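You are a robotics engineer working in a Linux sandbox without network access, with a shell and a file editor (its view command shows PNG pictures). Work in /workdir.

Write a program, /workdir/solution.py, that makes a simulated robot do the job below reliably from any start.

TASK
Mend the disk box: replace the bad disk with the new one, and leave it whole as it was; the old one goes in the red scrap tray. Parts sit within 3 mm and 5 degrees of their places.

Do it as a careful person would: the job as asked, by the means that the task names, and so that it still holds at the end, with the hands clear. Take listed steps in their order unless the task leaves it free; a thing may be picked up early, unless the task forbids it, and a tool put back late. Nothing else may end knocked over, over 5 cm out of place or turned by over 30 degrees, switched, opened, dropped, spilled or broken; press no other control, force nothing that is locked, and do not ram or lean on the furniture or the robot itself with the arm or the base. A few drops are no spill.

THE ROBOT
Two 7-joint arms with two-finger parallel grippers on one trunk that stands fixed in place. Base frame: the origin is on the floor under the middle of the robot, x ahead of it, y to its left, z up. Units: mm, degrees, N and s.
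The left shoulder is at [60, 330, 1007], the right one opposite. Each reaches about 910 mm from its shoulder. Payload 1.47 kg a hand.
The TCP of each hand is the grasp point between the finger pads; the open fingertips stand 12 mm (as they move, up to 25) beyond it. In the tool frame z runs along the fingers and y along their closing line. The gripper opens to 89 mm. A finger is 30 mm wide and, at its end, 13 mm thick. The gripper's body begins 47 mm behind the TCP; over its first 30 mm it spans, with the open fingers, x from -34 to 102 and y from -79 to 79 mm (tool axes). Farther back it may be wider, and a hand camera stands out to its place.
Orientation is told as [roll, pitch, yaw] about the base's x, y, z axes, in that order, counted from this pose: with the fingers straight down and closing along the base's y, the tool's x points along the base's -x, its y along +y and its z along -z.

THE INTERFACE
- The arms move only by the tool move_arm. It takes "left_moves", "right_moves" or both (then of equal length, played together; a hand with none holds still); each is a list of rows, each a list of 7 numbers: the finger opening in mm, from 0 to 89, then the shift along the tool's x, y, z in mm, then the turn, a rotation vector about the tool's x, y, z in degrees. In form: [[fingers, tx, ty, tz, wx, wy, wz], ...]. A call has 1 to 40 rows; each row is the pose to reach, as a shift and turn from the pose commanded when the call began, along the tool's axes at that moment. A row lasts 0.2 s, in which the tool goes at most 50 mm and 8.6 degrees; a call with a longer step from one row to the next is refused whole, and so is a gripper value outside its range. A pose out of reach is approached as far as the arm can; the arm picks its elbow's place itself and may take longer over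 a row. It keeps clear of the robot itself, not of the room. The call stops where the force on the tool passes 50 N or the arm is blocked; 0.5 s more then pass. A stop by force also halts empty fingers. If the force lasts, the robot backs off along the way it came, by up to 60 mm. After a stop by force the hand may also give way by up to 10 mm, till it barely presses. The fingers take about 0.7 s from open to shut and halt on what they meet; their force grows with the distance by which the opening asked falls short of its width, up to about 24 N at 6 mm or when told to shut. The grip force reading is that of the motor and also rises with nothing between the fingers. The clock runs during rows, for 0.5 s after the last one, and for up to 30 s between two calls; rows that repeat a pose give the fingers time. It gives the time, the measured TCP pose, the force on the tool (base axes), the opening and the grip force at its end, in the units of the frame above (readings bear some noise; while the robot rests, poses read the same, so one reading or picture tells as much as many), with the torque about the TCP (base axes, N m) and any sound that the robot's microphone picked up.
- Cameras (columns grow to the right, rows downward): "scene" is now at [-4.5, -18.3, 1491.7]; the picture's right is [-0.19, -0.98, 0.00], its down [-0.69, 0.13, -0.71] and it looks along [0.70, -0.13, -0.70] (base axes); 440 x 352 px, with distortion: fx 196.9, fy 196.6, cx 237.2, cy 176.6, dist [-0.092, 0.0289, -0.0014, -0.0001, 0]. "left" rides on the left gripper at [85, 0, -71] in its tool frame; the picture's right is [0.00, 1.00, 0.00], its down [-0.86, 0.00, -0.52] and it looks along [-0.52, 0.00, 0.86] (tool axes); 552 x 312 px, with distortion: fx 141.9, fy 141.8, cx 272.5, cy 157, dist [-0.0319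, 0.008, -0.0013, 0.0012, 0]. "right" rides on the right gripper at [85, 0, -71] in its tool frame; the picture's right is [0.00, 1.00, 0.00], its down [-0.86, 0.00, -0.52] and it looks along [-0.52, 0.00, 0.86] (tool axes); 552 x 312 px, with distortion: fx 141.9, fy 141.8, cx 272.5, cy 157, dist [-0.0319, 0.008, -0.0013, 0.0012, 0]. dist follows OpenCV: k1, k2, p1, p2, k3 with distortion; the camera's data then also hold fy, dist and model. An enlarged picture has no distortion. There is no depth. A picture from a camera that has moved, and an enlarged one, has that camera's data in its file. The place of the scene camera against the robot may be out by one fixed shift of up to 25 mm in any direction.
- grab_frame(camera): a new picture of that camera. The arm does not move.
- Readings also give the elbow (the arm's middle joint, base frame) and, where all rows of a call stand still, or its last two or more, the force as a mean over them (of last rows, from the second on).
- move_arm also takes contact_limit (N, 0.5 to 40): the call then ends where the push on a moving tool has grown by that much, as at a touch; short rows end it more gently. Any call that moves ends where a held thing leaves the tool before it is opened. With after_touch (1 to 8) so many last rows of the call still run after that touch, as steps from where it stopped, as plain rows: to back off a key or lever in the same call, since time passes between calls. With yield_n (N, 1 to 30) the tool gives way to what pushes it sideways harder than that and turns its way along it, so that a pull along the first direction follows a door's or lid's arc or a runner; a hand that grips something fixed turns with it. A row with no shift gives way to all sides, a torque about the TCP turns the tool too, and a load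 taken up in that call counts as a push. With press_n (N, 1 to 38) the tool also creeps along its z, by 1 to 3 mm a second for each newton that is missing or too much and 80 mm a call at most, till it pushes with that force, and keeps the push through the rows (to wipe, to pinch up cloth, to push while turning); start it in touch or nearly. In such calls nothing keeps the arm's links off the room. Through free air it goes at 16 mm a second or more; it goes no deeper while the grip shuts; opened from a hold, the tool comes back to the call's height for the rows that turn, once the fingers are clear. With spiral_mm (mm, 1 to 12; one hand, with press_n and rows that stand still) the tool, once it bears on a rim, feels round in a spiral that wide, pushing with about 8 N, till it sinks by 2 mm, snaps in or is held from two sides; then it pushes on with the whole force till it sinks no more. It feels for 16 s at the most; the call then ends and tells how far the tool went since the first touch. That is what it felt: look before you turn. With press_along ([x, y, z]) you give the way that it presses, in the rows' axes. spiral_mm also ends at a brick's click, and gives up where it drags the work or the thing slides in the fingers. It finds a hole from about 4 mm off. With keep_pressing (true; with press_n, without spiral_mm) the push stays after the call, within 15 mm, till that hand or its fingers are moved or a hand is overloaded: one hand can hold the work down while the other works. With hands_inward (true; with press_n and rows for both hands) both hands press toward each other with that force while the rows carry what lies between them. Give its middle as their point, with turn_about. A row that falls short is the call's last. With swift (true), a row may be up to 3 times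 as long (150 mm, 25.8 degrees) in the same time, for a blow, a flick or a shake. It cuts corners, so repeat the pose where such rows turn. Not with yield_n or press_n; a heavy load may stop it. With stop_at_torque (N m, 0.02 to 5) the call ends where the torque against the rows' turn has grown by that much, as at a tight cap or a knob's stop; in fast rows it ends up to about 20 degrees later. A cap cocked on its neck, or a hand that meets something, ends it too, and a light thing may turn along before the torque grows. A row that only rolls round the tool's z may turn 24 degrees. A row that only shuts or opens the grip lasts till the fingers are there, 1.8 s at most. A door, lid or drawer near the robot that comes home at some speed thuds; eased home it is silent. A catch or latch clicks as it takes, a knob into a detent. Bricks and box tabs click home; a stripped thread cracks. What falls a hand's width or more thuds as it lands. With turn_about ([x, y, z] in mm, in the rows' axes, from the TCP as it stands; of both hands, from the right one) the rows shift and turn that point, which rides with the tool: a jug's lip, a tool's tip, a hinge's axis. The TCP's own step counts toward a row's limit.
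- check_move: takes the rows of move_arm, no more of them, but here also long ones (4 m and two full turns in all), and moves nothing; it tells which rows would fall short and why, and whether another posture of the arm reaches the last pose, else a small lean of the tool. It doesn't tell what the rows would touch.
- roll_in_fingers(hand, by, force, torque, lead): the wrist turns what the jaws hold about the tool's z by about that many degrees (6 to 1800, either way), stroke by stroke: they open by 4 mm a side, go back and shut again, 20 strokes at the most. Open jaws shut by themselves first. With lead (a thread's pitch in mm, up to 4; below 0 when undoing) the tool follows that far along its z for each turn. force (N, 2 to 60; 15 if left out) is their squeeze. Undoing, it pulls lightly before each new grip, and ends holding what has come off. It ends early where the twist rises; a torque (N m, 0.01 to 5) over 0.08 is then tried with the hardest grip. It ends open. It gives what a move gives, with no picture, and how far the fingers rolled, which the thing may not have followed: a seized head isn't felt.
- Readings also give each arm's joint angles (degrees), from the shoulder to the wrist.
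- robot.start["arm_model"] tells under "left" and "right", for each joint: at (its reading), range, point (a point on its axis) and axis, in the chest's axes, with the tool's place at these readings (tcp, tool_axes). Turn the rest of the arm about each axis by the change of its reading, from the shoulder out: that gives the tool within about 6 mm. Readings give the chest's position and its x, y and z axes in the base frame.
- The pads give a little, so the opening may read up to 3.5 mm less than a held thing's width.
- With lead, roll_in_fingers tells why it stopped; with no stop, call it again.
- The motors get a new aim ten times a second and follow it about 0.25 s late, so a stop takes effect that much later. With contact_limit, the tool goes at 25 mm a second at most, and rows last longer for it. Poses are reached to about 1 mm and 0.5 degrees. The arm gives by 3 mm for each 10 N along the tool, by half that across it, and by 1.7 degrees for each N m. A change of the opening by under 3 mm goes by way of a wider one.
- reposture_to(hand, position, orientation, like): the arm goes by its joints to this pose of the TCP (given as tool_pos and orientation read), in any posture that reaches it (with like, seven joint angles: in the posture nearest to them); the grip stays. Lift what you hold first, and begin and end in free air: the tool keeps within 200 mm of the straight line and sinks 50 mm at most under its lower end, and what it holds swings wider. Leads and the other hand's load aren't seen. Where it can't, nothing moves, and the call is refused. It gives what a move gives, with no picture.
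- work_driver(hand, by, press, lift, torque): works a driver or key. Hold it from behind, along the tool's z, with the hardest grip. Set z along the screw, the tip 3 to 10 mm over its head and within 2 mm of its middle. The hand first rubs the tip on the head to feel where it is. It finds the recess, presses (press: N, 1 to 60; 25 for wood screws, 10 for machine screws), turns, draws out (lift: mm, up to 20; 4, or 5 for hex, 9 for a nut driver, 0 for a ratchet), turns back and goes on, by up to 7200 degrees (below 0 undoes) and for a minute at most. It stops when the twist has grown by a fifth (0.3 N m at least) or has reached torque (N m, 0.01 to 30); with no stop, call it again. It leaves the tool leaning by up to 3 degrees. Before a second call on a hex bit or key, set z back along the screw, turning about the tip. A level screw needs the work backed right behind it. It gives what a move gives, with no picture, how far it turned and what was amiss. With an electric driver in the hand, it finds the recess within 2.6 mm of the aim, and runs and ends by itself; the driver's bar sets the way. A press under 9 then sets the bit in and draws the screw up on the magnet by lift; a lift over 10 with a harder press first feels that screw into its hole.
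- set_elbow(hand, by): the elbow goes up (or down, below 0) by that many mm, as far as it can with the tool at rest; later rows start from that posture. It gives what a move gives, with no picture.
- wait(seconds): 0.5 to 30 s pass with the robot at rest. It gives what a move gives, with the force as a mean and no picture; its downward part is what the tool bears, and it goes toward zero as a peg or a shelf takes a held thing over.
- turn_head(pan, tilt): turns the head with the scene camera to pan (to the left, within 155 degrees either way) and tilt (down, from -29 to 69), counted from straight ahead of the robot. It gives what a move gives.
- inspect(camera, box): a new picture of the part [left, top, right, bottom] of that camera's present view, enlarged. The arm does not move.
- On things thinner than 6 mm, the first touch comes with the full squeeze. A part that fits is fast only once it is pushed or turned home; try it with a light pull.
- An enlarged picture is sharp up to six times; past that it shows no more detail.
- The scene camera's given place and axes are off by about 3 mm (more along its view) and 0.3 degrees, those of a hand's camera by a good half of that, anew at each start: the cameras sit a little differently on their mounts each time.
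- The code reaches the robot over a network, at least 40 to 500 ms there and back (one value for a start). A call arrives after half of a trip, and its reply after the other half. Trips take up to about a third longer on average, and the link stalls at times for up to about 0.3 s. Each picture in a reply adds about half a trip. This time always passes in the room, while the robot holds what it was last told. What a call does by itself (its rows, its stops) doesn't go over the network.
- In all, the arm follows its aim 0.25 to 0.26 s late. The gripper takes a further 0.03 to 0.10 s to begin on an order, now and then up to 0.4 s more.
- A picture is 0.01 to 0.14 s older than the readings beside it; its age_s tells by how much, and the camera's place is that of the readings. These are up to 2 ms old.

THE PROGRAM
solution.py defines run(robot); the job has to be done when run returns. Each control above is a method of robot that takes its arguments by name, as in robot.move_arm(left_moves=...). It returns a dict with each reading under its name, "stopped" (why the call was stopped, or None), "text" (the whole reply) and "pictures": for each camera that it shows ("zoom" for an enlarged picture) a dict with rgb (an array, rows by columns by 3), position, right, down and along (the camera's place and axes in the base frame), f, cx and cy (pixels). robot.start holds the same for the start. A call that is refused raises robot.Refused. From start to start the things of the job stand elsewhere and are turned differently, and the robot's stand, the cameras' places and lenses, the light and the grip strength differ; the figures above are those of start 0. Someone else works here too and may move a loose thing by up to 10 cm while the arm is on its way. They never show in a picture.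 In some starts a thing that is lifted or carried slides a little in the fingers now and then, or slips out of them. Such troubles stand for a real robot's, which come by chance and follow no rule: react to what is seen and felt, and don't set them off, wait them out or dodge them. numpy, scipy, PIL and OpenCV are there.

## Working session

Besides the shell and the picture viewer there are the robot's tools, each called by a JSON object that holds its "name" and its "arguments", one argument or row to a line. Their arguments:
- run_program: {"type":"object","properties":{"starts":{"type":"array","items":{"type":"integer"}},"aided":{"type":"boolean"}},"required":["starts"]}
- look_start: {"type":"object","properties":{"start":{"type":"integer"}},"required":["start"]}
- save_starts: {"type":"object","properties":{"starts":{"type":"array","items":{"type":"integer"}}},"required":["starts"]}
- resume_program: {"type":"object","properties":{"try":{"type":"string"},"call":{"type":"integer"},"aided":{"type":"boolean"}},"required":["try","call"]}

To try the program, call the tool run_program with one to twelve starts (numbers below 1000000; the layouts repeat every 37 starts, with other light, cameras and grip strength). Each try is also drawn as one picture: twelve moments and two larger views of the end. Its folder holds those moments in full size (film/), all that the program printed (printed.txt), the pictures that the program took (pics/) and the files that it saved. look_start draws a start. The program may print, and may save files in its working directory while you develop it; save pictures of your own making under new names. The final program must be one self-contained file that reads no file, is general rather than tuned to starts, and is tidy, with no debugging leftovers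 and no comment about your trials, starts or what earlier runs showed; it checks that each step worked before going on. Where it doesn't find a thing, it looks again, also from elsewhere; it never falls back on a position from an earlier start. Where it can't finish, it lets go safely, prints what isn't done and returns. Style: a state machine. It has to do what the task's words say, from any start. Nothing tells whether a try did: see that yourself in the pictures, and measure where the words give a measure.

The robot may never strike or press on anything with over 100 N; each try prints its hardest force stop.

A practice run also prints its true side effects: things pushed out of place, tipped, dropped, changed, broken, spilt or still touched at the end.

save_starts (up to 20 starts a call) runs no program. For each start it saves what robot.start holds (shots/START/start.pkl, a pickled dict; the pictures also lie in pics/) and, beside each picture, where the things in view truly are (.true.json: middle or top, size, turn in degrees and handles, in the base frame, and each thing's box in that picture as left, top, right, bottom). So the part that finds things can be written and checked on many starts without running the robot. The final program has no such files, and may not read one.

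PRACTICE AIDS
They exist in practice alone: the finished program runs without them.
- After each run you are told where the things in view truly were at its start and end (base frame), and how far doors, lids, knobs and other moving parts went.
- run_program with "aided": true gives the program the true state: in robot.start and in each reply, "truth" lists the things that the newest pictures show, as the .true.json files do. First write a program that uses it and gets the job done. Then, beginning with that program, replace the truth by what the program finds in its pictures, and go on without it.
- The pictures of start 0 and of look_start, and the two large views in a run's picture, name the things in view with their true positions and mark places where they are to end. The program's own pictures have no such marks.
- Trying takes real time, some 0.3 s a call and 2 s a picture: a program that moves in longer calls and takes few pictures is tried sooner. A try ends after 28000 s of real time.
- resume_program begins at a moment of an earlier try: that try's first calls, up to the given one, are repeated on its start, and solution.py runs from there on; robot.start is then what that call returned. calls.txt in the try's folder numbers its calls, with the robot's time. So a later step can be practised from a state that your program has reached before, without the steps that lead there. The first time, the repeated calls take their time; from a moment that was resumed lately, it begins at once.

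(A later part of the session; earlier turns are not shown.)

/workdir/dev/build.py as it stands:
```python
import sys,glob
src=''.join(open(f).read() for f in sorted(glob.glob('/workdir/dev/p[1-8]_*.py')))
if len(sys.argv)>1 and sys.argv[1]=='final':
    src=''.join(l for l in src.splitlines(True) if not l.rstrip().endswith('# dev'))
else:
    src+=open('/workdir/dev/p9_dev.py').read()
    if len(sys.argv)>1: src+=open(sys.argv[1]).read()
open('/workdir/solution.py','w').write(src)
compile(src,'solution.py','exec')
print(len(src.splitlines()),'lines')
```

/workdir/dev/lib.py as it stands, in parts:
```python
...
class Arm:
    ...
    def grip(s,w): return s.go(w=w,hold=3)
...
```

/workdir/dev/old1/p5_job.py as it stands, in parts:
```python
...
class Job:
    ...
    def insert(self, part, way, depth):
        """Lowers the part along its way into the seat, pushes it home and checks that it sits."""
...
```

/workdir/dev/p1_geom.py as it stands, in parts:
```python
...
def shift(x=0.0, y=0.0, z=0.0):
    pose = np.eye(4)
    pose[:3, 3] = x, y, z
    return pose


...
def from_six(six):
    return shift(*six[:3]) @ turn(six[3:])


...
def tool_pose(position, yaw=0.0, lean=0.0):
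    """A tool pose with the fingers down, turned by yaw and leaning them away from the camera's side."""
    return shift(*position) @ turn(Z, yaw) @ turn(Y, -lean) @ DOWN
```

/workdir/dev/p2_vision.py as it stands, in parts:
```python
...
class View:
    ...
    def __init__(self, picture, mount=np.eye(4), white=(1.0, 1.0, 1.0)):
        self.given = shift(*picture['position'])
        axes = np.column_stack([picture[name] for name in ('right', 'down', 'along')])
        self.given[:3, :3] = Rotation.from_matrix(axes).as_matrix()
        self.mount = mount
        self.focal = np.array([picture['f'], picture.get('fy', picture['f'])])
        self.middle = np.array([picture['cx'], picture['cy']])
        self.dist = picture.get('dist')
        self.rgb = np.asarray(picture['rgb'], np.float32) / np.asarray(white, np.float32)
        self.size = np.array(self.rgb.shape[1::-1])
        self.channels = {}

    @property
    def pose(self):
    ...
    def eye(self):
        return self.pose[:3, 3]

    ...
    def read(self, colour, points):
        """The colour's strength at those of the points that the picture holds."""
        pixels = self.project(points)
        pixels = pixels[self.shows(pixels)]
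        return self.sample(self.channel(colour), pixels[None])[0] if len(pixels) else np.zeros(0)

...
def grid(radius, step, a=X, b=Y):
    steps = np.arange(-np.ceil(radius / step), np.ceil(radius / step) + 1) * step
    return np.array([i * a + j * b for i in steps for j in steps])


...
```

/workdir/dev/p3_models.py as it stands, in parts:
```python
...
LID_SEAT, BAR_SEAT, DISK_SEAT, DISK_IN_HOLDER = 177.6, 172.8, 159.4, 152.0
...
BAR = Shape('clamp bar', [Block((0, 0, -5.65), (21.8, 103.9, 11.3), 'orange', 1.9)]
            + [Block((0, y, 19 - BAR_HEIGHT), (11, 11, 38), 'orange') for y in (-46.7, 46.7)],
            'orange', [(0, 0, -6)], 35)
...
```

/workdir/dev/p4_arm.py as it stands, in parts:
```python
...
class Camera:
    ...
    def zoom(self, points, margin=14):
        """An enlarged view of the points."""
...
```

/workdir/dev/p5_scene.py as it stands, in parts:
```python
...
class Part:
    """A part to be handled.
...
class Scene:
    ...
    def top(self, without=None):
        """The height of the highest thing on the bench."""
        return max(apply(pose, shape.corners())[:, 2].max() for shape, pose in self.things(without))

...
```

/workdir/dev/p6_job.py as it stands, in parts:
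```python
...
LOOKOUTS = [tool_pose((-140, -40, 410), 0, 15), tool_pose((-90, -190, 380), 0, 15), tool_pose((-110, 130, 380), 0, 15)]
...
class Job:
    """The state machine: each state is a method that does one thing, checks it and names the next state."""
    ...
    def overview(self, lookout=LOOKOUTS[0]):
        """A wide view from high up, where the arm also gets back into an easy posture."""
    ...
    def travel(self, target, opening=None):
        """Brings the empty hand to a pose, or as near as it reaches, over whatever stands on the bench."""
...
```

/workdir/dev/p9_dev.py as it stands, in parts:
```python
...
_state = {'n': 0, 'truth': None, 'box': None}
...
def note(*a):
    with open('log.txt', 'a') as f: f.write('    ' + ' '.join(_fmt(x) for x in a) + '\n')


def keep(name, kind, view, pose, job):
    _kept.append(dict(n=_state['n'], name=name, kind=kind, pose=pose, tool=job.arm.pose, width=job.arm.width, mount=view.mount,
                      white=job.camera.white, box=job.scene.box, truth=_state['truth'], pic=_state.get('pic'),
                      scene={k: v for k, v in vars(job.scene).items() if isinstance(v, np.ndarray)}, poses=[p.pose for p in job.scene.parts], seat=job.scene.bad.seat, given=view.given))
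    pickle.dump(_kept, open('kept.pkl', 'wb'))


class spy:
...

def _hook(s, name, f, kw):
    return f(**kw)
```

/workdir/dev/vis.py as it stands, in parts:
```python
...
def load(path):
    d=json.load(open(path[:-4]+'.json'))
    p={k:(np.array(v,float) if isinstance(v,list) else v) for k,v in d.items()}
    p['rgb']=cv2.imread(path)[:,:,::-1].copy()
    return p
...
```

{"name": "run_program", "arguments": {
  "starts": [111,112],
  "aided": true
}}

```text
start 111: the program ran to its end; ended at 388 s after 203 calls; force stops 0; side effects: none; picture: runs/017_start111/film.png
truly, at the start (base frame, mm): new disk middle [725.0, -315.0, 818.0], turned -90.0 degrees; disk box lid middle [675.0, -180.0, 897.0], turned -90.0 degrees; scrap tray top [665.0, -22.0, 744.0], turned -90.0 degrees; green lead middle [625.0, 108.0, 743.0]; yellow lead middle [625.0, 200.0, 743.0]; red scrap tray middle [665.0, -22.0, 760.0], turned -90.0 degrees; green plug middle [748.0, 88.0, 747.0], turned -90.0 degrees; green plug middle [748.0, 128.0, 747.0], turned -90.0 degrees; disk box middle [675.0, -180.0, 806.0], turned -90.0 degrees; purple lead middle [625.0, 294.0, 743.0]; yellow plug middle [748.0, 178.0, 747.0], turned -90.0 degrees; yellow plug middle [748.0, 222.0, 747.0], turned -90.0 degrees
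truly, at the end (base frame, mm): new disk middle [675.0, -204.0, 826.0], turned -90.0 degrees; disk box lid middle [675.0, -180.0, 897.0], turned -90.0 degrees; bad disk middle [664.0, -21.0, 754.0], turned 6.0 degrees; scrap tray top [665.0, -22.0, 744.0], turned -90.0 degrees; disk box middle [675.0, -180.0, 806.0], turned -90.0 degrees
Trouble in trying to fit the new disk: the part slipped out of the fingers.
The disk box is mended.

start 112: the program ran to its end; ended at 208 s after 111 calls; force stops 0; side effects: none; picture: runs/017_start112/film.png
truly, at the start (base frame, mm): new disk middle [775.0, -365.0, 818.0], turned -90.0 degrees; disk box lid middle [725.0, -230.0, 897.0], turned -90.0 degrees; scrap tray top [715.0, -72.0, 744.0], turned -90.0 degrees; green lead middle [675.0, 58.0, 743.0]; yellow lead middle [675.0, 150.0, 743.0]
truly, at the end (base frame, mm): good disk middle [725.0, -206.0, 826.0], turned -90.0 degrees; new disk middle [775.0, -365.0, 818.0], turned -90.0 degrees; orange clamp bar middle [575.0, -230.0, 764.0], turned -90.0 degrees; disk box lid middle [617.0, -381.0, 778.0], turned -90.0 degrees; bad disk middle [711.0, -70.0, 754.0], turned 4.0 degrees; scrap tray top [715.0, -72.0, 744.0], turned -90.0 degrees; disk box middle [725.0, -230.0, 806.0], turned -90.0 degrees
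Trouble in trying to put the bad disk in the scrap tray: the bad disk was not found.
Not done: put the bad disk in the scrap tray, fit the new disk, put the clamp bar back, put the lid back
```

```bash
cd /workdir; cat > dev/lg.sh <<'E'
#!/bin/bash
# notes only
grep -vE "^ *[0-9]+ t[0-9]+ (move_arm|inspect|grab_frame|reposture)|TRUE" runs/$1/log.txt | sed 's/  */ /g; s/\[ /[/g; s/ \]/]/g; s/== state/==/' | cut -c1-${2:-150}
E
chmod +x dev/lg.sh; dev/lg.sh 017_start111 | tr '\n' ';' | cut -c1-7500; echo; echo; dev/lg.sh 017_start112 | tail -14
```

```text
 == clear_view lid; == find_box lid; == measure_box lid; box [674.7 -180.5 740.6 0. 0. -0.] 0.91 mount [-0.5 -0.1 0.5 0.1 -0.1 -0.1]; == look_round lid; tray [-10.9 156.8 0. 0. 0. -0.2] 0.53; search new disk (([50.3 -136.9 152. 0. 0. -0.], 0.35)); survey new disk [50.1 -135.1 152. -0.7 -0.1 -0.1] 0.97; bench -201.00 -273.50; == plan lid; room 14.10 -62.71; bench -201.00 -271.00; place [-105. -150. 59. 0. 0. 0.]; == grasp lid; measure lid [0.2 0.4 177.6 -0.2 0. -0.1] 0.98 [0.2 0.4 177.6 0. 0. -0.1] 0.97; measure lid [0.2 0.6 177.7 -0.2 -0.1 0.] 0.98 [0.2 0.6 177.6 0. 0. 0.] 0.98; == lift lid; hold lid [0.3 0.1 -0.1 -0.2 -0.1 -0.1] 0.94 0.94; == set_aside lid; hold lid [0.1 -0. -0.6 -0.1 0. -0.] 0.90 0.90; hold lid [0.1 0. -0.3 -0.1 0.1 0.] 0.90 0.90; lower stop -0.37 1.80; lower stop -0.37 2.60; == check lid; measure lid [-105.3 -149.5 58.2 -0.1 0. -0.1] 0.92 [-105.2 -149.3 59. 0. 0. -0.2] 0.92; == plan lid; == plan clamp bar; room 32.12 -68.06; bench -201.00 -273.50; place [-150. 0. 47.6 0. 0. 0.]; == grasp clamp bar; measure clamp bar [0.2 0.2 172.3 -0. 0. -0.] 0.96 [0.2 0.4 172.8 0. 0. -0.] 0.96; measure clamp bar [0.1 0.2 172. -0.1 -0. 0.] 0.96 [0.1 0.4 172.8 0. 0. -0.] 0.96; == lift clamp bar; hold clamp bar [0. -0.3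 1.4 -0.2 -0.1 -0.] 0.95 0.95; == set_aside clamp bar; hold clamp bar [0.5 -0.2 1.1 -0.1 -0.2 0.] 0.95 0.95; hold clamp bar [0.4 -0.1 0.4 -0.2 -0. 0.] 0.95 0.95; lower stop 0.32 0.90; lower stop 0.22 1.10; == check clamp bar; measure clamp bar [-149.6 0.8 48. 0.6 -0. 0.2] 0.96 [-149.6 0.8 47.6 0. 0. 0.2] 0.96; == plan clamp bar; == plan bad disk; == read_labels bad disk; track box [0.1 -0.1 0. 0. 0. -0.] 0.91; red (0.00, 0.95); == plan bad disk; room 6.00 -126.18; tray [-10.9 157.8 0. 0. 0. 0.8] 0.66; == grasp bad disk; measure bad disk [0.5 -24. 159.1 0.1 -0.1 -0.] 0.94 [0.3 -24. 159.4 0. 0. -0.] 0.94; measure bad disk [0.3 -23.9 159.2 -0. -0.1 -0.] 0.94 [0. -23.9 159.4 0. 0. -0.] 0.94; == lift bad disk; hold bad disk [-0.6 -0.6 0.2 0.1 0.1 0.1] 0.93 0.93; == scrap bad disk; tray [-10.8 159.2 0. 0. 0. 0.1] 0.89; hold bad disk [-0.5 0.3 0.8 0.1 0.2 0.1] 0.94 0.94; tray [-10.9 157.4 0. 0. 0. 0.4] 0.77; survey bad disk [-84.1 160.4 12.3 69.2 -69.9 -69.5] 0.62; == plan bad disk; == plan new disk; room 31.49 -137.45; == grasp new disk; measure new disk [49.9 -135. 152.6 -0.2 0.1 0.] 0.94 [50.7 -135. 152. 0. 0. 0.] 0.94; measure new disk [50.6 -135. 152. 0. 0. -0.] 0.94 [50.5 -135. 152. 0. 0. -0.] 0.94; == lift new disk; TROUBLE the part slipped out of the fingers; == plan new disk; == locate new disk; search new disk (([43.8 -132.5 159.4 0. 0. -0.], 0.37)); survey new disk [51. -134.6 151.7 -0. -0.3 -0.1] 0.97; == plan new disk; room 34.98 -137.42; == grasp new disk; measure new disk [50.9 -134.7 152. 0.2 0.1 -0.1] 0.94 [51.3 -134.7 151.7 0. 0. -0.1] 0.94; measure new disk [51. -134.7 152. 0.1 0. -0.1] 0.94 [51.5 -134.7 151.7 0. 0. -0.1] 0.94; == lift new disk; hold new disk [-0.1 -0.8 0. -0.2 0.1 -0.] 0.93 0.93; == fit new disk; track box [0.3 -0.3 0. 0. 0. -0.1] 0.97; hold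 new disk [-0.3 -0.6 -0. -0.2 0.1 -0.] 0.93 0.93; hold new disk [-0. -0.6 0.3 -0.2 0. -0.1] 0.93 0.93; == press_home new disk; pushed new disk [0.5 -0.2 -0.7 -0. -0.3 0.1] heard: snap; measure new disk [0.4 -24.2 159. 0. 0. -0.] 0.94 [-0.1 -24.2 159.4 0. 0. -0.] 0.94; == plan new disk; == plan clamp bar; room 3.96 -234.13; == grasp clamp bar; measure clamp bar [-149.7 0.6 48. 0.6 -0. 0.2] 0.96 [-149.7 0.6 47.6 0. 0. 0.2] 0.96; measure clamp bar [-149.4 0.4 47.6 0.3 -0. 0.2] 0.96 [-149.4 0.5 47.6 0. 0. 0.2] 0.96; == lift clamp bar; hold clamp bar [-0.4 -0.2 0.1 0.2 0.3 0.1] 0.95 0.95; == fit clamp bar; track box [0.1 0.6 0. 0. 0. -0.2] 0.98; hold clamp bar [-0.3 -0.3 0.4 0.2 0.4 -0.] 0.95 0.95; hold clamp bar [-0.6 0.1 0.4 0.1 0.4 0.] 0.95 0.95; == press_home clamp bar; pushed clamp bar [0.2 0.1 -0.5 0.2 -0.1 0.] heard: snap; measure clamp bar [-0.1 0.4 172.4 -0.1 -0. 0.] 0.96 [-0.1 0.6 172.8 0. 0. 0.] 0.96; == plan clamp bar; == plan lid; room 6.80 -210.70; == grasp lid; measure lid [-105.3 -149.5 58.6 -0. -0. -0.1] 0.93 [-105.4 -149.3 59. 0. 0. -0.1] 0.93; measure lid [-105.2 -149.5 58.6 -0.1 0.1 -0.2] 0.88 [-105.2 -149.4 59. 0. 0. -0.2] 0.88; == lift lid; hold lid [0.4 -0. 1.1 -0.1 -0.2 0.1] 0.90 0.90; == fit lid; track box [0.4 -1. 0. 0. 0. -0.9] 0.77; hold lid [-0.3 -0.4 0.9 0.1 -0.5 0.2] 0.90 0.90; hold lid [0.1 -0.1 0.7 -0. -0.5 -0.] 0.94 0.94; == press_home lid; pushed lid [0. 0.3 -0.2 -0.2 -0.5 0.1] heard: snap; measure lid [-0. 0.4 177.8 -0.1 0. 0.1] 0.96 [-0. 0.3 177.6 0. 0. 0.1] 0.97; == plan lid;


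 == lift bad disk
 hold bad disk [-0.3 -0. 0.5 0. 0.1 0.1] 0.94 0.94
 == scrap bad disk
 tray [-10.7 159.1 0. 0. 0. 0.2] 0.70
 hold bad disk [-0. 0.7 0.5 -0. -0.1 0.2] 0.93 0.93
 tray [-11.4 159.1 0. 0. 0. 0.7] 0.64
 survey bad disk [-88.1 169.9 11.8 68.8 -70. -68.6] 0.40
 == plan bad disk
 == locate bad disk
 search bad disk (([-118.8 132.8 147. 0. 0. -90.], 0.28))
 survey bad disk [-122.9 117.2 142.5 5.1 1.8 -92.7] 0.21
 search bad disk (([-113.9 75.9 152. 0. 0. -77.], 0.23))
 search bad disk (([-116.6 120.8 147. 0. 0. 83.], 0.17))
 TROUBLE the bad disk was not found
```

```bash
cd /workdir/dev; python3 - <<'E'
s=open('p2_vision.py').read()
s=s.replace("        self.channels = {}\n","        self.channels = {}\n        self.picture = picture  # dev\n")
open('p2_vision.py','w').write(s)
s=open('p9_dev.py').read()
s=s.replace("pic=_state.get('pic'),","pic=view.picture if kind in ('search', 'survey') else None,")
s=s[:s.index('def _hook(')]
s+='''_drops = {}      # steps left -> (sideways distance, height above the start) at which the fingers open


def _hook(s, name, f, kw):
    job = _state.get('job')
    if name == 'move_arm' and job and job.steps and job.holding and len(job.steps) in _drops and 'right_moves' in kw and job.part.pose is not None:
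        side, up = _drops[len(job.steps)]
        for i, row in enumerate(kw['right_moves']):
            way = (job.arm.aim @ from_six(np.array(row[1:])) @ job.part.hold - job.part.pose)[:3, 3]
            if np.hypot(*way[:2]) >= side and way[2] >= up:
                del _drops[len(job.steps)]
                rows = [list(r) for r in kw['right_moves'][:i + 2]]
                for r in rows[i:]: r[0] = job.grip.width + 7.0
                f(right_moves=rows)
                r = f(right_moves=[[0.0] + [0.0] * 6] * 3)
                note('FORCED DROP', job.part.name, way)
                r['stopped'] = 'the held thing left the tool'
                return r
    return f(**kw)


def _rng(robot):
    return np.random.default_rng(int(np.asarray(robot.start['pictures']['scene']['rgb']).astype(np.int64).sum()))
'''
open('p9_dev.py','w').write(s)
E
cat > x_data.py <<'E'


class DataJob(Job):
    def locate(self):
        part, scene = self.part, self.scene
        for lookout in LOOKOUTS:
            view = self.overview(lookout)
            keep(part.name, 'search', view, None, self)
        t = [t for t in _state['truth'] if part.name in t['name']]
        note('LANDED', part.name, [(np.array(t['centre']) - scene.box[:3, 3], t['yaw'], t['tilt']) for t in t])
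        if t and t[0]['centre'][2] > 700:
            c = np.array(t[0]['centre'])
            for side in (-50, 50):
                self.travel(tool_pose((*c[:2] + (50, side), max(t[0]['foot_top_z'][1] + 90, scene.top(part) + 70)), 0, 15), 89)
                keep(part.name, 'survey', self.camera.zoom(np.concatenate([c + grid(70, 70) + (0, 0, z) for z in (-20, 30)]), 22), None, self)
        self.steps[0] = self.steps[0]._replace(part=Part(BAR, BAR, 0, 0, [], np.eye(4)), done=lambda p: True)
        self.steps[0].part.pose = np.eye(4)
        if len(self.steps) in (6, 3): self.steps = self.steps[:1]
        return 'plan'


def run(robot):
    robot = spy(robot)
    rng = _rng(robot)
    job = _state['job'] = DataJob(robot)
    if MODE == 'lid':
        _drops[6] = (rng.uniform(15, 170), 0)
    else:
        _drops.update({5: (rng.uniform(15, 140), 0), 4: (rng.uniform(10, 200), 0), 3: (rng.uniform(5, 105), 0)})
    note('drops', _drops)
    job.run()
E
(echo "MODE='rest'"; cat x_data.py) > x_tmp.py; python3 build.py x_tmp.py
```

```text
1314 lines
```

{"name": "run_program", "arguments": {
  "starts": [148,149,150,151,152,153,154,155,156,157,158,159],
  "aided": true
}}

```text
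start 148: the program ran to its end; ended at 292 s after 131 calls; force stops 0; side effects: nas bad was dropped, not set down; picture: runs/018_start148/film.png
truly, at the start (base frame, mm): new disk middle [725.0, -315.0, 818.0], turned -90.0 degrees; disk box lid middle [675.0, -180.0, 897.0], turned -90.0 degrees; scrap tray top [665.0, -22.0, 744.0], turned -90.0 degrees
truly, at the end (base frame, mm): good disk middle [675.0, -156.0, 826.0], turned -90.0 degrees; new disk middle [693.0, -358.0, 779.0], turned 90.0 degrees; orange clamp bar middle [557.0, -177.0, 764.0], turned -95.0 degrees; disk box lid middle [566.0, -330.0, 778.0], turned -90.0 degrees; bad disk middle [628.0, 73.0, 771.0], turned 85.0 degrees; scrap tray top [643.0, -35.0, 744.0], turned -95.0 degrees; disk box middle [675.0, -180.0, 806.0], turned -90.0 degrees
Trouble in trying to take off the clamp bar: the part slipped out of the fingers.
Trouble in trying to put the bad disk in the scrap tray: the part slipped out of the fingers.
Trouble in trying to fit the new disk: the part slipped out of the fingers.
The disk box is mended.

start 149: the program ran to its end; ended at 259 s after 133 calls; force stops 0; side effects: nas bad was dropped, not set down; picture: runs/018_start149/film.png
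truly, at the start (base frame, mm): new disk middle [775.0, -365.0, 818.0], turned -90.0 degrees; disk box lid middle [725.0, -230.0, 897.0], turned -90.0 degrees; scrap tray top [715.0, -72.0, 744.0], turned -90.0 degrees
truly, at the end (base frame, mm): good disk middle [725.0, -206.0, 826.0], turned -90.0 degrees; new disk middle [714.0, -332.0, 833.0], turned -71.0 degrees; orange clamp bar middle [628.0, -229.0, 764.0], turned -92.0 degrees; disk box lid middle [619.0, -380.0, 778.0], turned -90.0 degrees; bad disk middle [590.0, 31.0, 754.0], turned -115.0 degrees; scrap tray top [724.0, -79.0, 744.0], turned -88.0 degrees; disk box middle [725.0, -230.0, 806.0], turned -90.0 degrees
Trouble in trying to take off the clamp bar: the part slipped out of the fingers.
Trouble in trying to put the bad disk in the scrap tray: the part slipped out of the fingers.
Trouble in trying to fit the new disk: the part slipped out of the fingers.
The disk box is mended.

start 150: the program ran to its end; ended at 237 s after 134 calls; force stops 0; side effects: nas bad was dropped, not set down; picture: runs/018_start150/film.png
truly, at the start (base frame, mm): new disk middle [725.0, -365.0, 818.0], turned -90.0 degrees; disk box lid middle [675.0, -230.0, 897.0], turned -90.0 degrees; scrap tray top [665.0, -72.0, 744.0], turned -90.0 degrees; green lead middle [625.0, 58.0, 743.0]; disk box middle [675.0, -230.0, 806.0], turned -90.0 degrees; yellow lead middle [625.0, 150.0, 743.0]; red scrap tray middle [665.0, -72.0, 760.0], turned -90.0 degrees; purple lead middle [625.0, 244.0, 743.0]
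truly, at the end (base frame, mm): good disk middle [675.0, -206.0, 825.0], turned -89.0 degrees; new disk middle [708.0, -406.0, 779.0], turned 90.0 degrees; orange clamp bar middle [589.0, -220.0, 764.0], turned -85.0 degrees; disk box lid middle [569.0, -380.0, 778.0], turned -90.0 degrees; bad disk middle [632.0, -37.0, 790.0], turned -115.0 degrees; scrap tray top [659.0, -66.0, 744.0], turned -94.0 degrees; disk box middle [675.0, -230.0, 806.0], turned -89.0 degrees
Trouble in trying to take off the clamp bar: the part slipped out of the fingers.
Trouble in trying to put the bad disk in the scrap tray: the part slipped out of the fingers.
Trouble in trying to fit the new disk: the part slipped out of the fingers.
The disk box is mended.

start 151: the program ran to its end; ended at 251 s after 132 calls; force stops 0; side effects: scrap tray was pushed out of place; nas bad was dropped, not set down; picture: runs/018_start151/film.png
truly, at the start (base frame, mm): new disk middle [725.0, -315.0, 818.0], turned -90.0 degrees; disk box lid middle [675.0, -180.0, 897.0], turned -90.0 degrees; scrap tray top [665.0, -22.0, 744.0], turned -90.0 degrees; green lead middle [625.0, 108.0, 743.0]; yellow lead middle [625.0, 200.0, 743.0]
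truly, at the end (base frame, mm): good disk middle [674.0, -162.0, 826.0], turned -86.0 degrees; new disk middle [772.0, -215.0, 791.0], turned 5.0 degrees; orange clamp bar middle [557.0, -178.0, 764.0], turned -90.0 degrees; disk box lid middle [566.0, -330.0, 778.0], turned -90.0 degrees; bad disk middle [586.0, 31.0, 791.0], turned -111.0 degrees; scrap tray top [657.0, 52.0, 748.0], turned -111.0 degrees; disk box middle [675.0, -186.0, 806.0], turned -86.0 degrees
Trouble in trying to take off the clamp bar: the part slipped out of the fingers.
Trouble in trying to put the bad disk in the scrap tray: the part slipped out of the fingers.
Trouble in trying to fit the new disk: the part slipped out of the fingers.
The disk box is mended.

start 152: the program ran to its end; ended at 246 s after 129 calls; force stops 0; side effects: nas bad was dropped, not set down; picture: runs/018_start152/film.png
truly, at the start (base frame, mm): new disk middle [725.0, -315.0, 818.0], turned -90.0 degrees; disk box lid middle [675.0, -180.0, 897.0], turned -90.0 degrees; scrap tray top [665.0, -22.0, 744.0], turned -90.0 degrees; green lead middle [625.0, 108.0, 743.0]
truly, at the end (base frame, mm): good disk middle [675.0, -156.0, 826.0], turned -90.0 degrees; new disk middle [810.0, -188.0, 786.0], turned 0.0 degrees; orange clamp bar middle [830.0, 51.0, 749.0], turned 104.0 degrees; disk box lid middle [565.0, -330.0, 778.0], turned -90.0 degrees; bad disk middle [714.0, 6.0, 790.0], turned 77.0 degrees; scrap tray top [675.0, 25.0, 744.0], turned -86.0 degrees; disk box middle [675.0, -180.0, 806.0], turned -90.0 degrees
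Trouble in trying to take off the clamp bar: the part slipped out of the fingers.
Trouble in trying to put the bad disk in the scrap tray: the part slipped out of the fingers.
Trouble in trying to fit the new disk: the part slipped out of the fingers.
The disk box is mended.

start 153: the program ran to its end; ended at 224 s after 126 calls; force stops 0; side effects: nas new on the floor; nas bad was dropped, not set down; picture: runs/018_start153/film.png
truly, at the start (base frame, mm): new disk middle [725.0, -365.0, 818.0], turned -90.0 degrees; disk box lid middle [675.0, -230.0, 897.0], turned -90.0 degrees; scrap tray top [665.0, -72.0, 744.0], turned -90.0 degrees; green lead middle [625.0, 58.0, 743.0]; yellow lead middle [625.0, 150.0, 743.0]
truly, at the end (base frame, mm): good disk middle [675.0, -206.0, 826.0], turned -90.0 degrees; new disk middle [866.0, -672.0, 10.0], turned -94.0 degrees; orange clamp bar middle [598.0, -229.0, 764.0], turned -90.0 degrees; disk box lid middle [526.0, -385.0, 778.0], turned -86.0 degrees; bad disk middle [594.0, 41.0, 772.0], turned -83.0 degrees; scrap tray top [669.0, -79.0, 744.0], turned -86.0 degrees; disk box middle [675.0, -230.0, 806.0], turned -90.0 degrees
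Trouble in trying to take off the clamp bar: the part slipped out of the fingers.
Trouble in trying to put the bad disk in the scrap tray: the part slipped out of the fingers.
Trouble in trying to fit the new disk: the part slipped out of the fingers.
The disk box is mended.

start 154: the program ran to its end; ended at 259 s after 127 calls; force stops 0; side effects: nas bad was dropped, not set down; picture: runs/018_start154/film.png
truly, at the start (base frame, mm): new disk middle [725.0, -315.0, 818.0], turned -90.0 degrees; disk box lid middle [675.0, -180.0, 897.0], turned -90.0 degrees; scrap tray top [665.0, -22.0, 744.0], turned -90.0 degrees; green lead middle [625.0, 108.0, 743.0]; disk box middle [675.0, -180.0, 806.0], turned -90.0 degrees; yellow lead middle [625.0, 200.0, 743.0]
truly, at the end (base frame, mm): good disk middle [675.0, -156.0, 826.0], turned -90.0 degrees; new disk middle [726.0, -359.0, 780.0], turned 90.0 degrees; orange clamp bar middle [549.0, 113.0, 769.0], turned -153.0 degrees; disk box lid middle [568.0, -331.0, 778.0], turned -90.0 degrees; bad disk middle [651.0, 14.0, 754.0], turned -9.0 degrees; scrap tray top [660.0, 4.0, 744.0], turned -90.0 degrees; disk box middle [675.0, -180.0, 806.0], turned -90.0 degrees
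Trouble in trying to take off the clamp bar: the part slipped out of the fingers.
Trouble in trying to put the bad disk in the scrap tray: the part slipped out of the fingers.
Trouble in trying to fit the new disk: the part slipped out of the fingers.
The disk box is mended.

start 155: the program ran to its end; ended at 250 s after 129 calls; force stops 0; side effects: scrap tray was pushed out of place; nas bad was dropped, not set down; picture: runs/018_start155/film.png
truly, at the start (base frame, mm): new disk middle [725.0, -315.0, 818.0], turned -90.0 degrees; disk box lid middle [675.0, -180.0, 897.0], turned -90.0 degrees; scrap tray top [665.0, -22.0, 744.0], turned -90.0 degrees
truly, at the end (base frame, mm): good disk middle [675.0, -156.0, 826.0], turned -90.0 degrees; new disk middle [586.0, -281.0, 780.0], turned -101.0 degrees; orange clamp bar middle [547.0, -171.0, 764.0], turned -86.0 degrees; disk box lid middle [502.0, -385.0, 778.0], turned -77.0 degrees; bad disk middle [558.0, 6.0, 774.0], turned 162.0 degrees; scrap tray top [713.0, 33.0, 744.0], turned -108.0 degrees; disk box middle [675.0, -180.0, 806.0], turned -90.0 degrees
Trouble in trying to take off the clamp bar: the part slipped out of the fingers.
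Trouble in trying to put the bad disk in the scrap tray: the part slipped out of the fingers.
Trouble in trying to fit the new disk: the part slipped out of the fingers.
The disk box is mended.

start 156: the program ran to its end; ended at 251 s after 129 calls; force stops 0; side effects: psu green b was pushed out of place; scrap tray was pushed out of place; nas bad was dropped, not set down; picture: runs/018_start156/film.png
truly, at the start (base frame, mm): new disk middle [725.0, -315.0, 818.0], turned -90.0 degrees; disk box lid middle [675.0, -180.0, 897.0], turned -90.0 degrees; scrap tray top [665.0, -22.0, 744.0], turned -90.0 degrees; disk box middle [675.0, -180.0, 806.0], turned -90.0 degrees
truly, at the end (base frame, mm): good disk middle [675.0, -156.0, 826.0], turned -90.0 degrees; new disk middle [764.0, -102.0, 791.0], turned 22.0 degrees; orange clamp bar middle [586.0, -181.0, 749.0], turned -90.0 degrees; disk box lid middle [568.0, -330.0, 778.0], turned -90.0 degrees; bad disk middle [678.0, 87.0, 754.0], turned -77.0 degrees; scrap tray top [581.0, -40.0, 744.0], turned -82.0 degrees; disk box middle [675.0, -180.0, 806.0], turned -90.0 degrees; red scrap tray middle [581.0, -40.0, 760.0], turned -82.0 degrees
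Trouble in trying to take off the clamp bar: the part slipped out of the fingers.
Trouble in trying to put the bad disk in the scrap tray: the part slipped out of the fingers.
Trouble in trying to fit the new disk: the part slipped out of the fingers.
The disk box is mended.

start 157: the program ran to its end; ended at 226 s after 145 calls; force stops 0; side effects: none; picture: runs/018_start157/film.png
truly, at the start (base frame, mm): new disk middle [725.0, -365.0, 818.0], turned -90.0 degrees; disk box lid middle [675.0, -230.0, 897.0], turned -90.0 degrees; scrap tray top [665.0, -72.0, 744.0], turned -90.0 degrees; green lead middle [625.0, 58.0, 743.0]; yellow lead middle [625.0, 150.0, 743.0]; red scrap tray middle [665.0, -72.0, 760.0], turned -90.0 degrees; purple lead middle [625.0, 244.0, 743.0]
truly, at the end (base frame, mm): good disk middle [675.0, -206.0, 826.0], turned -90.0 degrees; new disk middle [725.0, -365.0, 818.0], turned -90.0 degrees; orange clamp bar middle [654.0, -232.0, 889.0], turned -91.0 degrees; disk box lid middle [570.0, -380.0, 778.0], turned -90.0 degrees; bad disk middle [675.0, -254.0, 826.0], turned -90.0 degrees; scrap tray top [665.0, -72.0, 744.0], turned -90.0 degrees; disk box middle [675.0, -230.0, 806.0], turned -90.0 degrees
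Trouble in trying to take off the clamp bar: the part slipped out of the fingers.
Trouble in trying to put the bad disk in the scrap tray: the fingers could not be brought round the bad disk.
Trouble in trying to put the bad disk in the scrap tray: the fingers could not be brought round the bad disk.
Trouble in trying to put the bad disk in the scrap tray: the fingers could not be brought round the bad disk.
Trouble in trying to put the bad disk in the scrap tray: the fingers could not be brought round the bad disk.
Trouble in trying to put the bad disk in the scrap tray: the fingers could not be brought round the bad disk.
Trouble in trying to put the bad disk in the scrap tray: the fingers could not be brought round the bad disk.
Trouble in trying to put the bad disk in the scrap tray: the fingers could not be brought round the bad disk.
Trouble in trying to put the bad disk in the scrap tray: the fingers could not be brought round the bad disk.
Not done: put the bad disk in the scrap tray, fit the new disk, put the clamp bar back, put the lid back

start 158: the program ran to its end; ended at 275 s after 135 calls; force stops 0; side effects: nas bad was dropped, not set down; picture: runs/018_start158/film.png
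truly, at the start (base frame, mm): new disk middle [725.0, -415.0, 818.0], turned -90.0 degrees; disk box lid middle [675.0, -280.0, 897.0], turned -90.0 degrees; scrap tray top [665.0, -122.0, 744.0], turned -90.0 degrees; disk box middle [675.0, -280.0, 806.0], turned -90.0 degrees
truly, at the end (base frame, mm): good disk middle [675.0, -256.0, 826.0], turned -90.0 degrees; new disk middle [749.0, -458.0, 779.0], turned 90.0 degrees; orange clamp bar middle [533.0, -276.0, 749.0], turned -106.0 degrees; disk box lid middle [566.0, -430.0, 778.0], turned -90.0 degrees; bad disk middle [707.0, -75.0, 774.0], turned -175.0 degrees; scrap tray top [674.0, -85.0, 744.0], turned -85.0 degrees; disk box middle [675.0, -280.0, 806.0], turned -90.0 degrees
Trouble in trying to take off the clamp bar: the part slipped out of the fingers.
Trouble in trying to put the bad disk in the scrap tray: the part slipped out of the fingers.
Trouble in trying to fit the new disk: the part slipped out of the fingers.
The disk box is mended.

start 159: the program ran to its end; ended at 236 s after 131 calls; force stops 0; side effects: nas bad was dropped, not set down; picture: runs/018_start159/film.png
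truly, at the start (base frame, mm): new disk middle [725.0, -365.0, 818.0], turned -90.0 degrees; disk box lid middle [675.0, -230.0, 897.0], turned -90.0 degrees; scrap tray top [665.0, -72.0, 744.0], turned -90.0 degrees; disk box middle [675.0, -230.0, 806.0], turned -90.0 degrees; green lead middle [625.0, 58.0, 743.0]; red scrap tray middle [665.0, -72.0, 760.0], turned -90.0 degrees; yellow lead middle [625.0, 150.0, 743.0]
truly, at the end (base frame, mm): good disk middle [675.0, -206.0, 826.0], turned -90.0 degrees; new disk middle [703.0, -313.0, 813.0], turned -89.0 degrees; orange clamp bar middle [582.0, -231.0, 749.0], turned -90.0 degrees; disk box lid middle [570.0, -380.0, 778.0], turned -89.0 degrees; bad disk middle [776.0, 39.0, 773.0], turned 20.0 degrees; scrap tray top [664.0, -63.0, 744.0], turned -88.0 degrees; disk box middle [675.0, -230.0, 806.0], turned -90.0 degrees
Trouble in trying to take off the clamp bar: the part slipped out of the fingers.
Trouble in trying to put the bad disk in the scrap tray: the part slipped out of the fingers.
Trouble in trying to fit the new disk: the part slipped out of the fingers.
The disk box is mended.
```

```bash
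cd /workdir; for s in $(seq 148 159); do grep -hE "FORCED|LANDED" runs/018_start$s/log.txt | sed 's/  */ /g; s/FORCED DROP//; s/LANDED [a-z]* [a-z]*/->/' | tr '\n' ' '; echo; done; python3 - <<'E'
import sys; sys.path.insert(0,'/workdir/dev')
import pickle,cv2,numpy as np
ims=[]
for s in range(148,160):
    if s==157: continue
    k=[e for e in pickle.load(open('/workdir/runs/018_start%d/kept.pkl'%s,'rb')) if e['kind']=='search']
    im=np.asarray(k[-3]['pic']['rgb'])[10:190,130:430].copy()
    im=cv2.resize(im,None,fx=1.5,fy=1.5,interpolation=cv2.INTER_CUBIC)
    cv2.putText(im,str(s),(2,14),0,.5,(255,255,0)); ims.append(im)
ims.append(ims[0]*0)
cv2.imwrite('/workdir/pics/m.png',np.vstack([np.hstack(ims[i:i+3]) for i in range(0,12,3)])[:,:,::-1])
E
```

```text
  clamp bar [-119.1 0.8 50.6]  -> (([-117.6 3.9 23.7], -95.00, 0))   bad disk [-14.6 36.6 153.1]  -> (([-46.6 253.9 30.7], 85.00, 90))   new disk [-34.9 76.2 144.6]  -> (([ 18.4 -177.1 38.7], 90.00, 113)) 
  clamp bar [-98.1 0.2 50.4]  -> (([-96.7 1.5 23.6], -92.00, 0))   bad disk [-35.9 72.3 141.9]  -> (([-134.7 261.5 13.6], -115.00, 92))   new disk [-42.8 94.5 144.6]  -> (([ -10.7 -101.5 92.6], -71.00, 68)) 
  clamp bar [-98.3 0.3 50.5]  -> (([-86. 10.7 24. ], -85.00, 0))   bad disk [-20.6 47.6 149.7]  -> (([-43. 193.7 50. ], -115.00, 90))   new disk [-25.1 55.5 144.9]  -> (([ 33. -175.3 39. ], 90.00, 114)) 
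  clamp bar [-119.2 0.2 50.6]  -> (([-117.9 2.6 24.2], -90.00, 0))   bad disk [-43.3 85.9 137.6]  -> (([-88.9 211.6 51.2], -111.00, 88))   new disk [-13.8 32.6 144.3]  -> (([ 95.8 -28.5 51.2], 5.00, 90)) 
  clamp bar [-31.4 0. 50.4]  -> (([-48.5 1.7 149.2], -92.00, 0))   bad disk [-67.4 179.7 110.8]  -> (([ 39.5 186.7 50.2], 77.00, 90))   new disk [-13.3 26.9 145.7]  -> (([135.5 -7.3 46.2], 0.00, 90)) 
  clamp bar [-98.2 -0.1 50.4]  -> (([-77.1 1. 23.4], -90.00, 0))   bad disk [-63.6 146.7 121.6]  -> (([-81.1 271. 31.4], -83.00, 108))   new disk [-43.3 94.7 144.9]  -> (([ 190.9 -442. -730.6], -94.00, 90)) 
  clamp bar [-75.2 -0.2 50.3]  -> (([-50.6 1.7 148.6], -90.00, 0))   bad disk [-22. 46.7 149.9]  -> (([-23.6 194.7 13.6], -9.00, 90))   new disk [-37.9 83.1 144.8]  -> (([ 51.4 -178.3 39.6], 90.00, 109)) 
  clamp bar [-135.7 -0.3 50.7]  -> (([-130.7 -2. 24.9], -89.00, 0))   bad disk [-36.1 73.6 141.6]  -> (([-116.7 186. 34.9], 162.00, 97))   new disk [-37.2 83.4 144.6]  -> (([ -88.7 -101. 40.9], -101.00, 90)) 
  clamp bar [-98.1 -0.2 50.4]  -> (([-89.5 -0.9 8.8], -90.00, 82))   bad disk [-47.3 104.2 132.9]  -> (([ 2.5 267.1 13.8], -77.00, 89))   new disk [-42.4 94.8 144.7]  -> (([88.5 78.1 50.8], 22.00, 90)) 
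  clamp bar [-30.8 -0.8 49.7]  -> (([-20.6 -0.7 148.7], -91.00, 0)) 
  clamp bar [-119. 0.4 50.6]  -> (([-142. 4. 9.5], -106.00, 82))   bad disk [-68.3 179.2 111.3]  -> (([ 32. 205. 34.5], -175.00, 73))   new disk [-34.8 76.8 144.6]  -> (([ 74. -178. 39.5], 90.00, 114)) 
  clamp bar [-75.3 -0.3 50.7]  -> (([-92.7 -0.7 9.2], -90.00, 82))   bad disk [-65.6 169.8 114.5]  -> (([101.3 269.3 33.2], 20.00, 90))   new disk [-29.3 64.9 144.9]  -> (([ 28.3 -82.7 73.2], -89.00, 0)) 
```

View /workdir/pics/m.png

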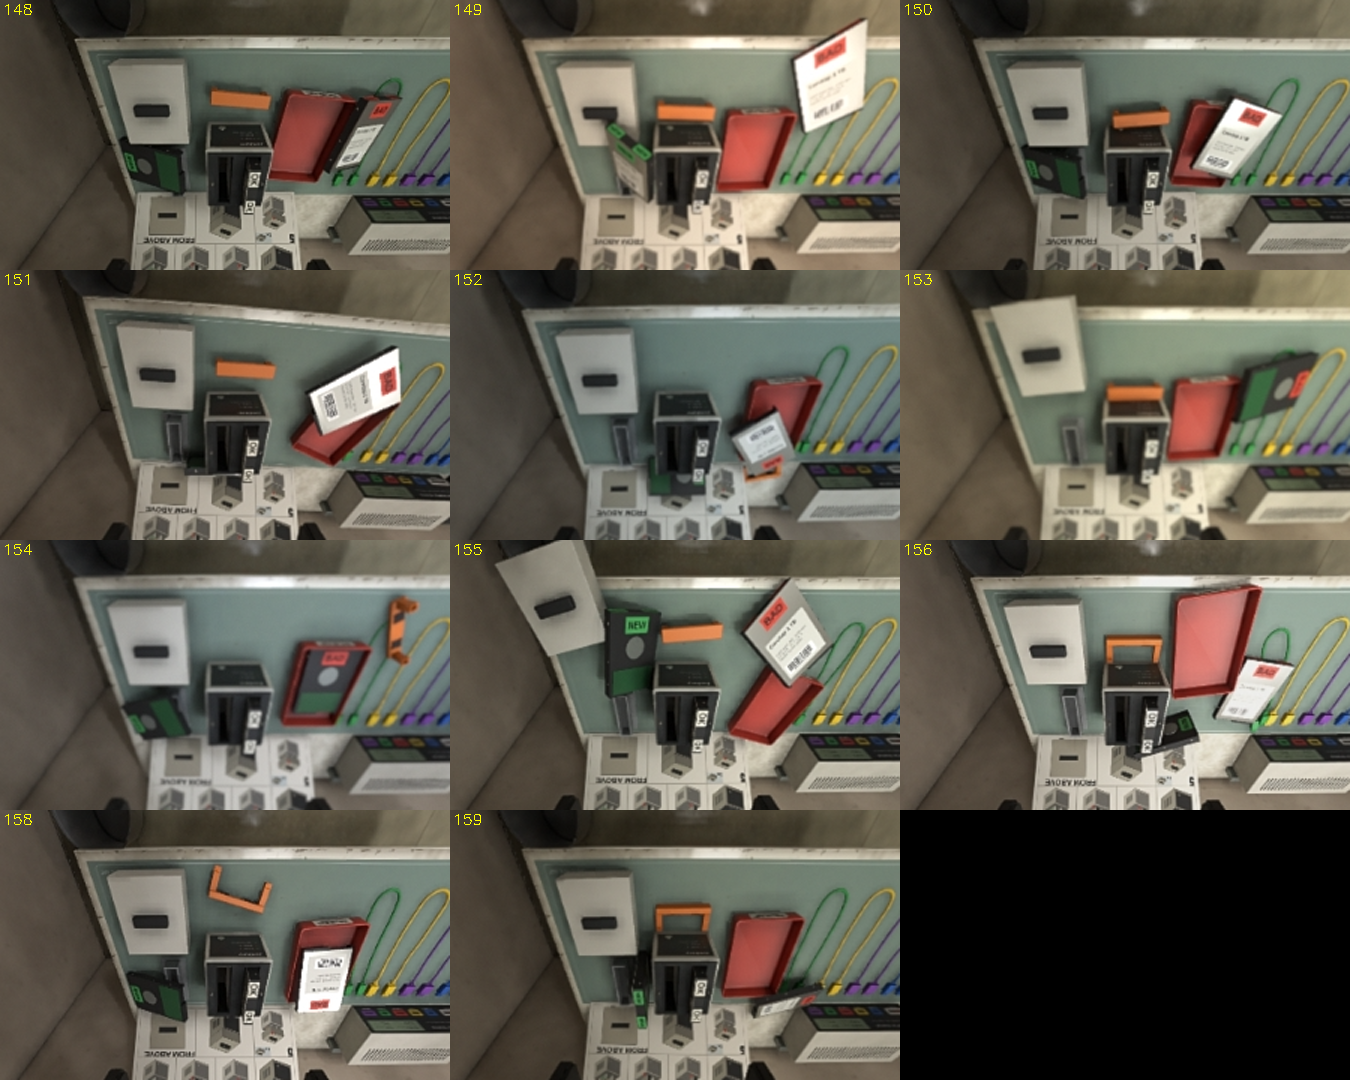

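```bash
cd /workdir/dev; cat > x_data2.py <<'E'


class DataJob(Job):
    count = 0

    def plan(self):
        scene = self.scene
        if self.part is scene.new and scene.new.seat is None:
            scene.new.seat = shift(0, -24, DISK_SEAT)
        if self.part is scene.new and scene.new.pose is not None:
            self.count += 1
            if self.count > 4:
                self.steps.pop(0)
            else:
                _drops[2] = (0, self.rng.uniform(55, 141))
        return Job.plan(self)

    def locate(self):
        part, scene = self.part, self.scene
        view = self.overview()
        t = [t for t in _state['truth'] if part.name in t['name']]
        note('LANDED', part.name, [(np.array(t['centre']) - scene.box[:3, 3], t['yaw'], t['tilt']) for t in t])
        if part is scene.new and t and t[0]['tilt'] < 5 and t[0]['centre'][2] < 822:
            return Job.locate(self)
        for lookout in LOOKOUTS:
            keep(part.name, 'search', self.overview(lookout), None, self)
        if t and t[0]['centre'][2] > 700:
            c = np.array(t[0]['centre'])
            for side in (-50, 50):
                self.travel(tool_pose((*c[:2] + (50, side), max(t[0]['foot_top_z'][1] + 90, scene.top(part) + 70)), 0, 15), 89)
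                keep(part.name, 'survey', self.camera.zoom(np.concatenate([c + grid(70, 70) + (0, 0, z) for z in (-20, 30)]), 22), None, self)
        self.steps.pop(0)
        self.tries = 0
        return 'plan'


def run(robot):
    robot = spy(robot)
    job = _state['job'] = DataJob(robot)
    job.rng = _rng(robot)
    job.steps = [job.steps[0], job.steps[3], job.steps[5]]
    _drops[1] = (job.rng.uniform(5, 160), 0)
    import io, contextlib
    with contextlib.redirect_stdout(io.StringIO()):
        job.run()
E
python3 build.py x_data2.py
```

```text
1327 lines
```

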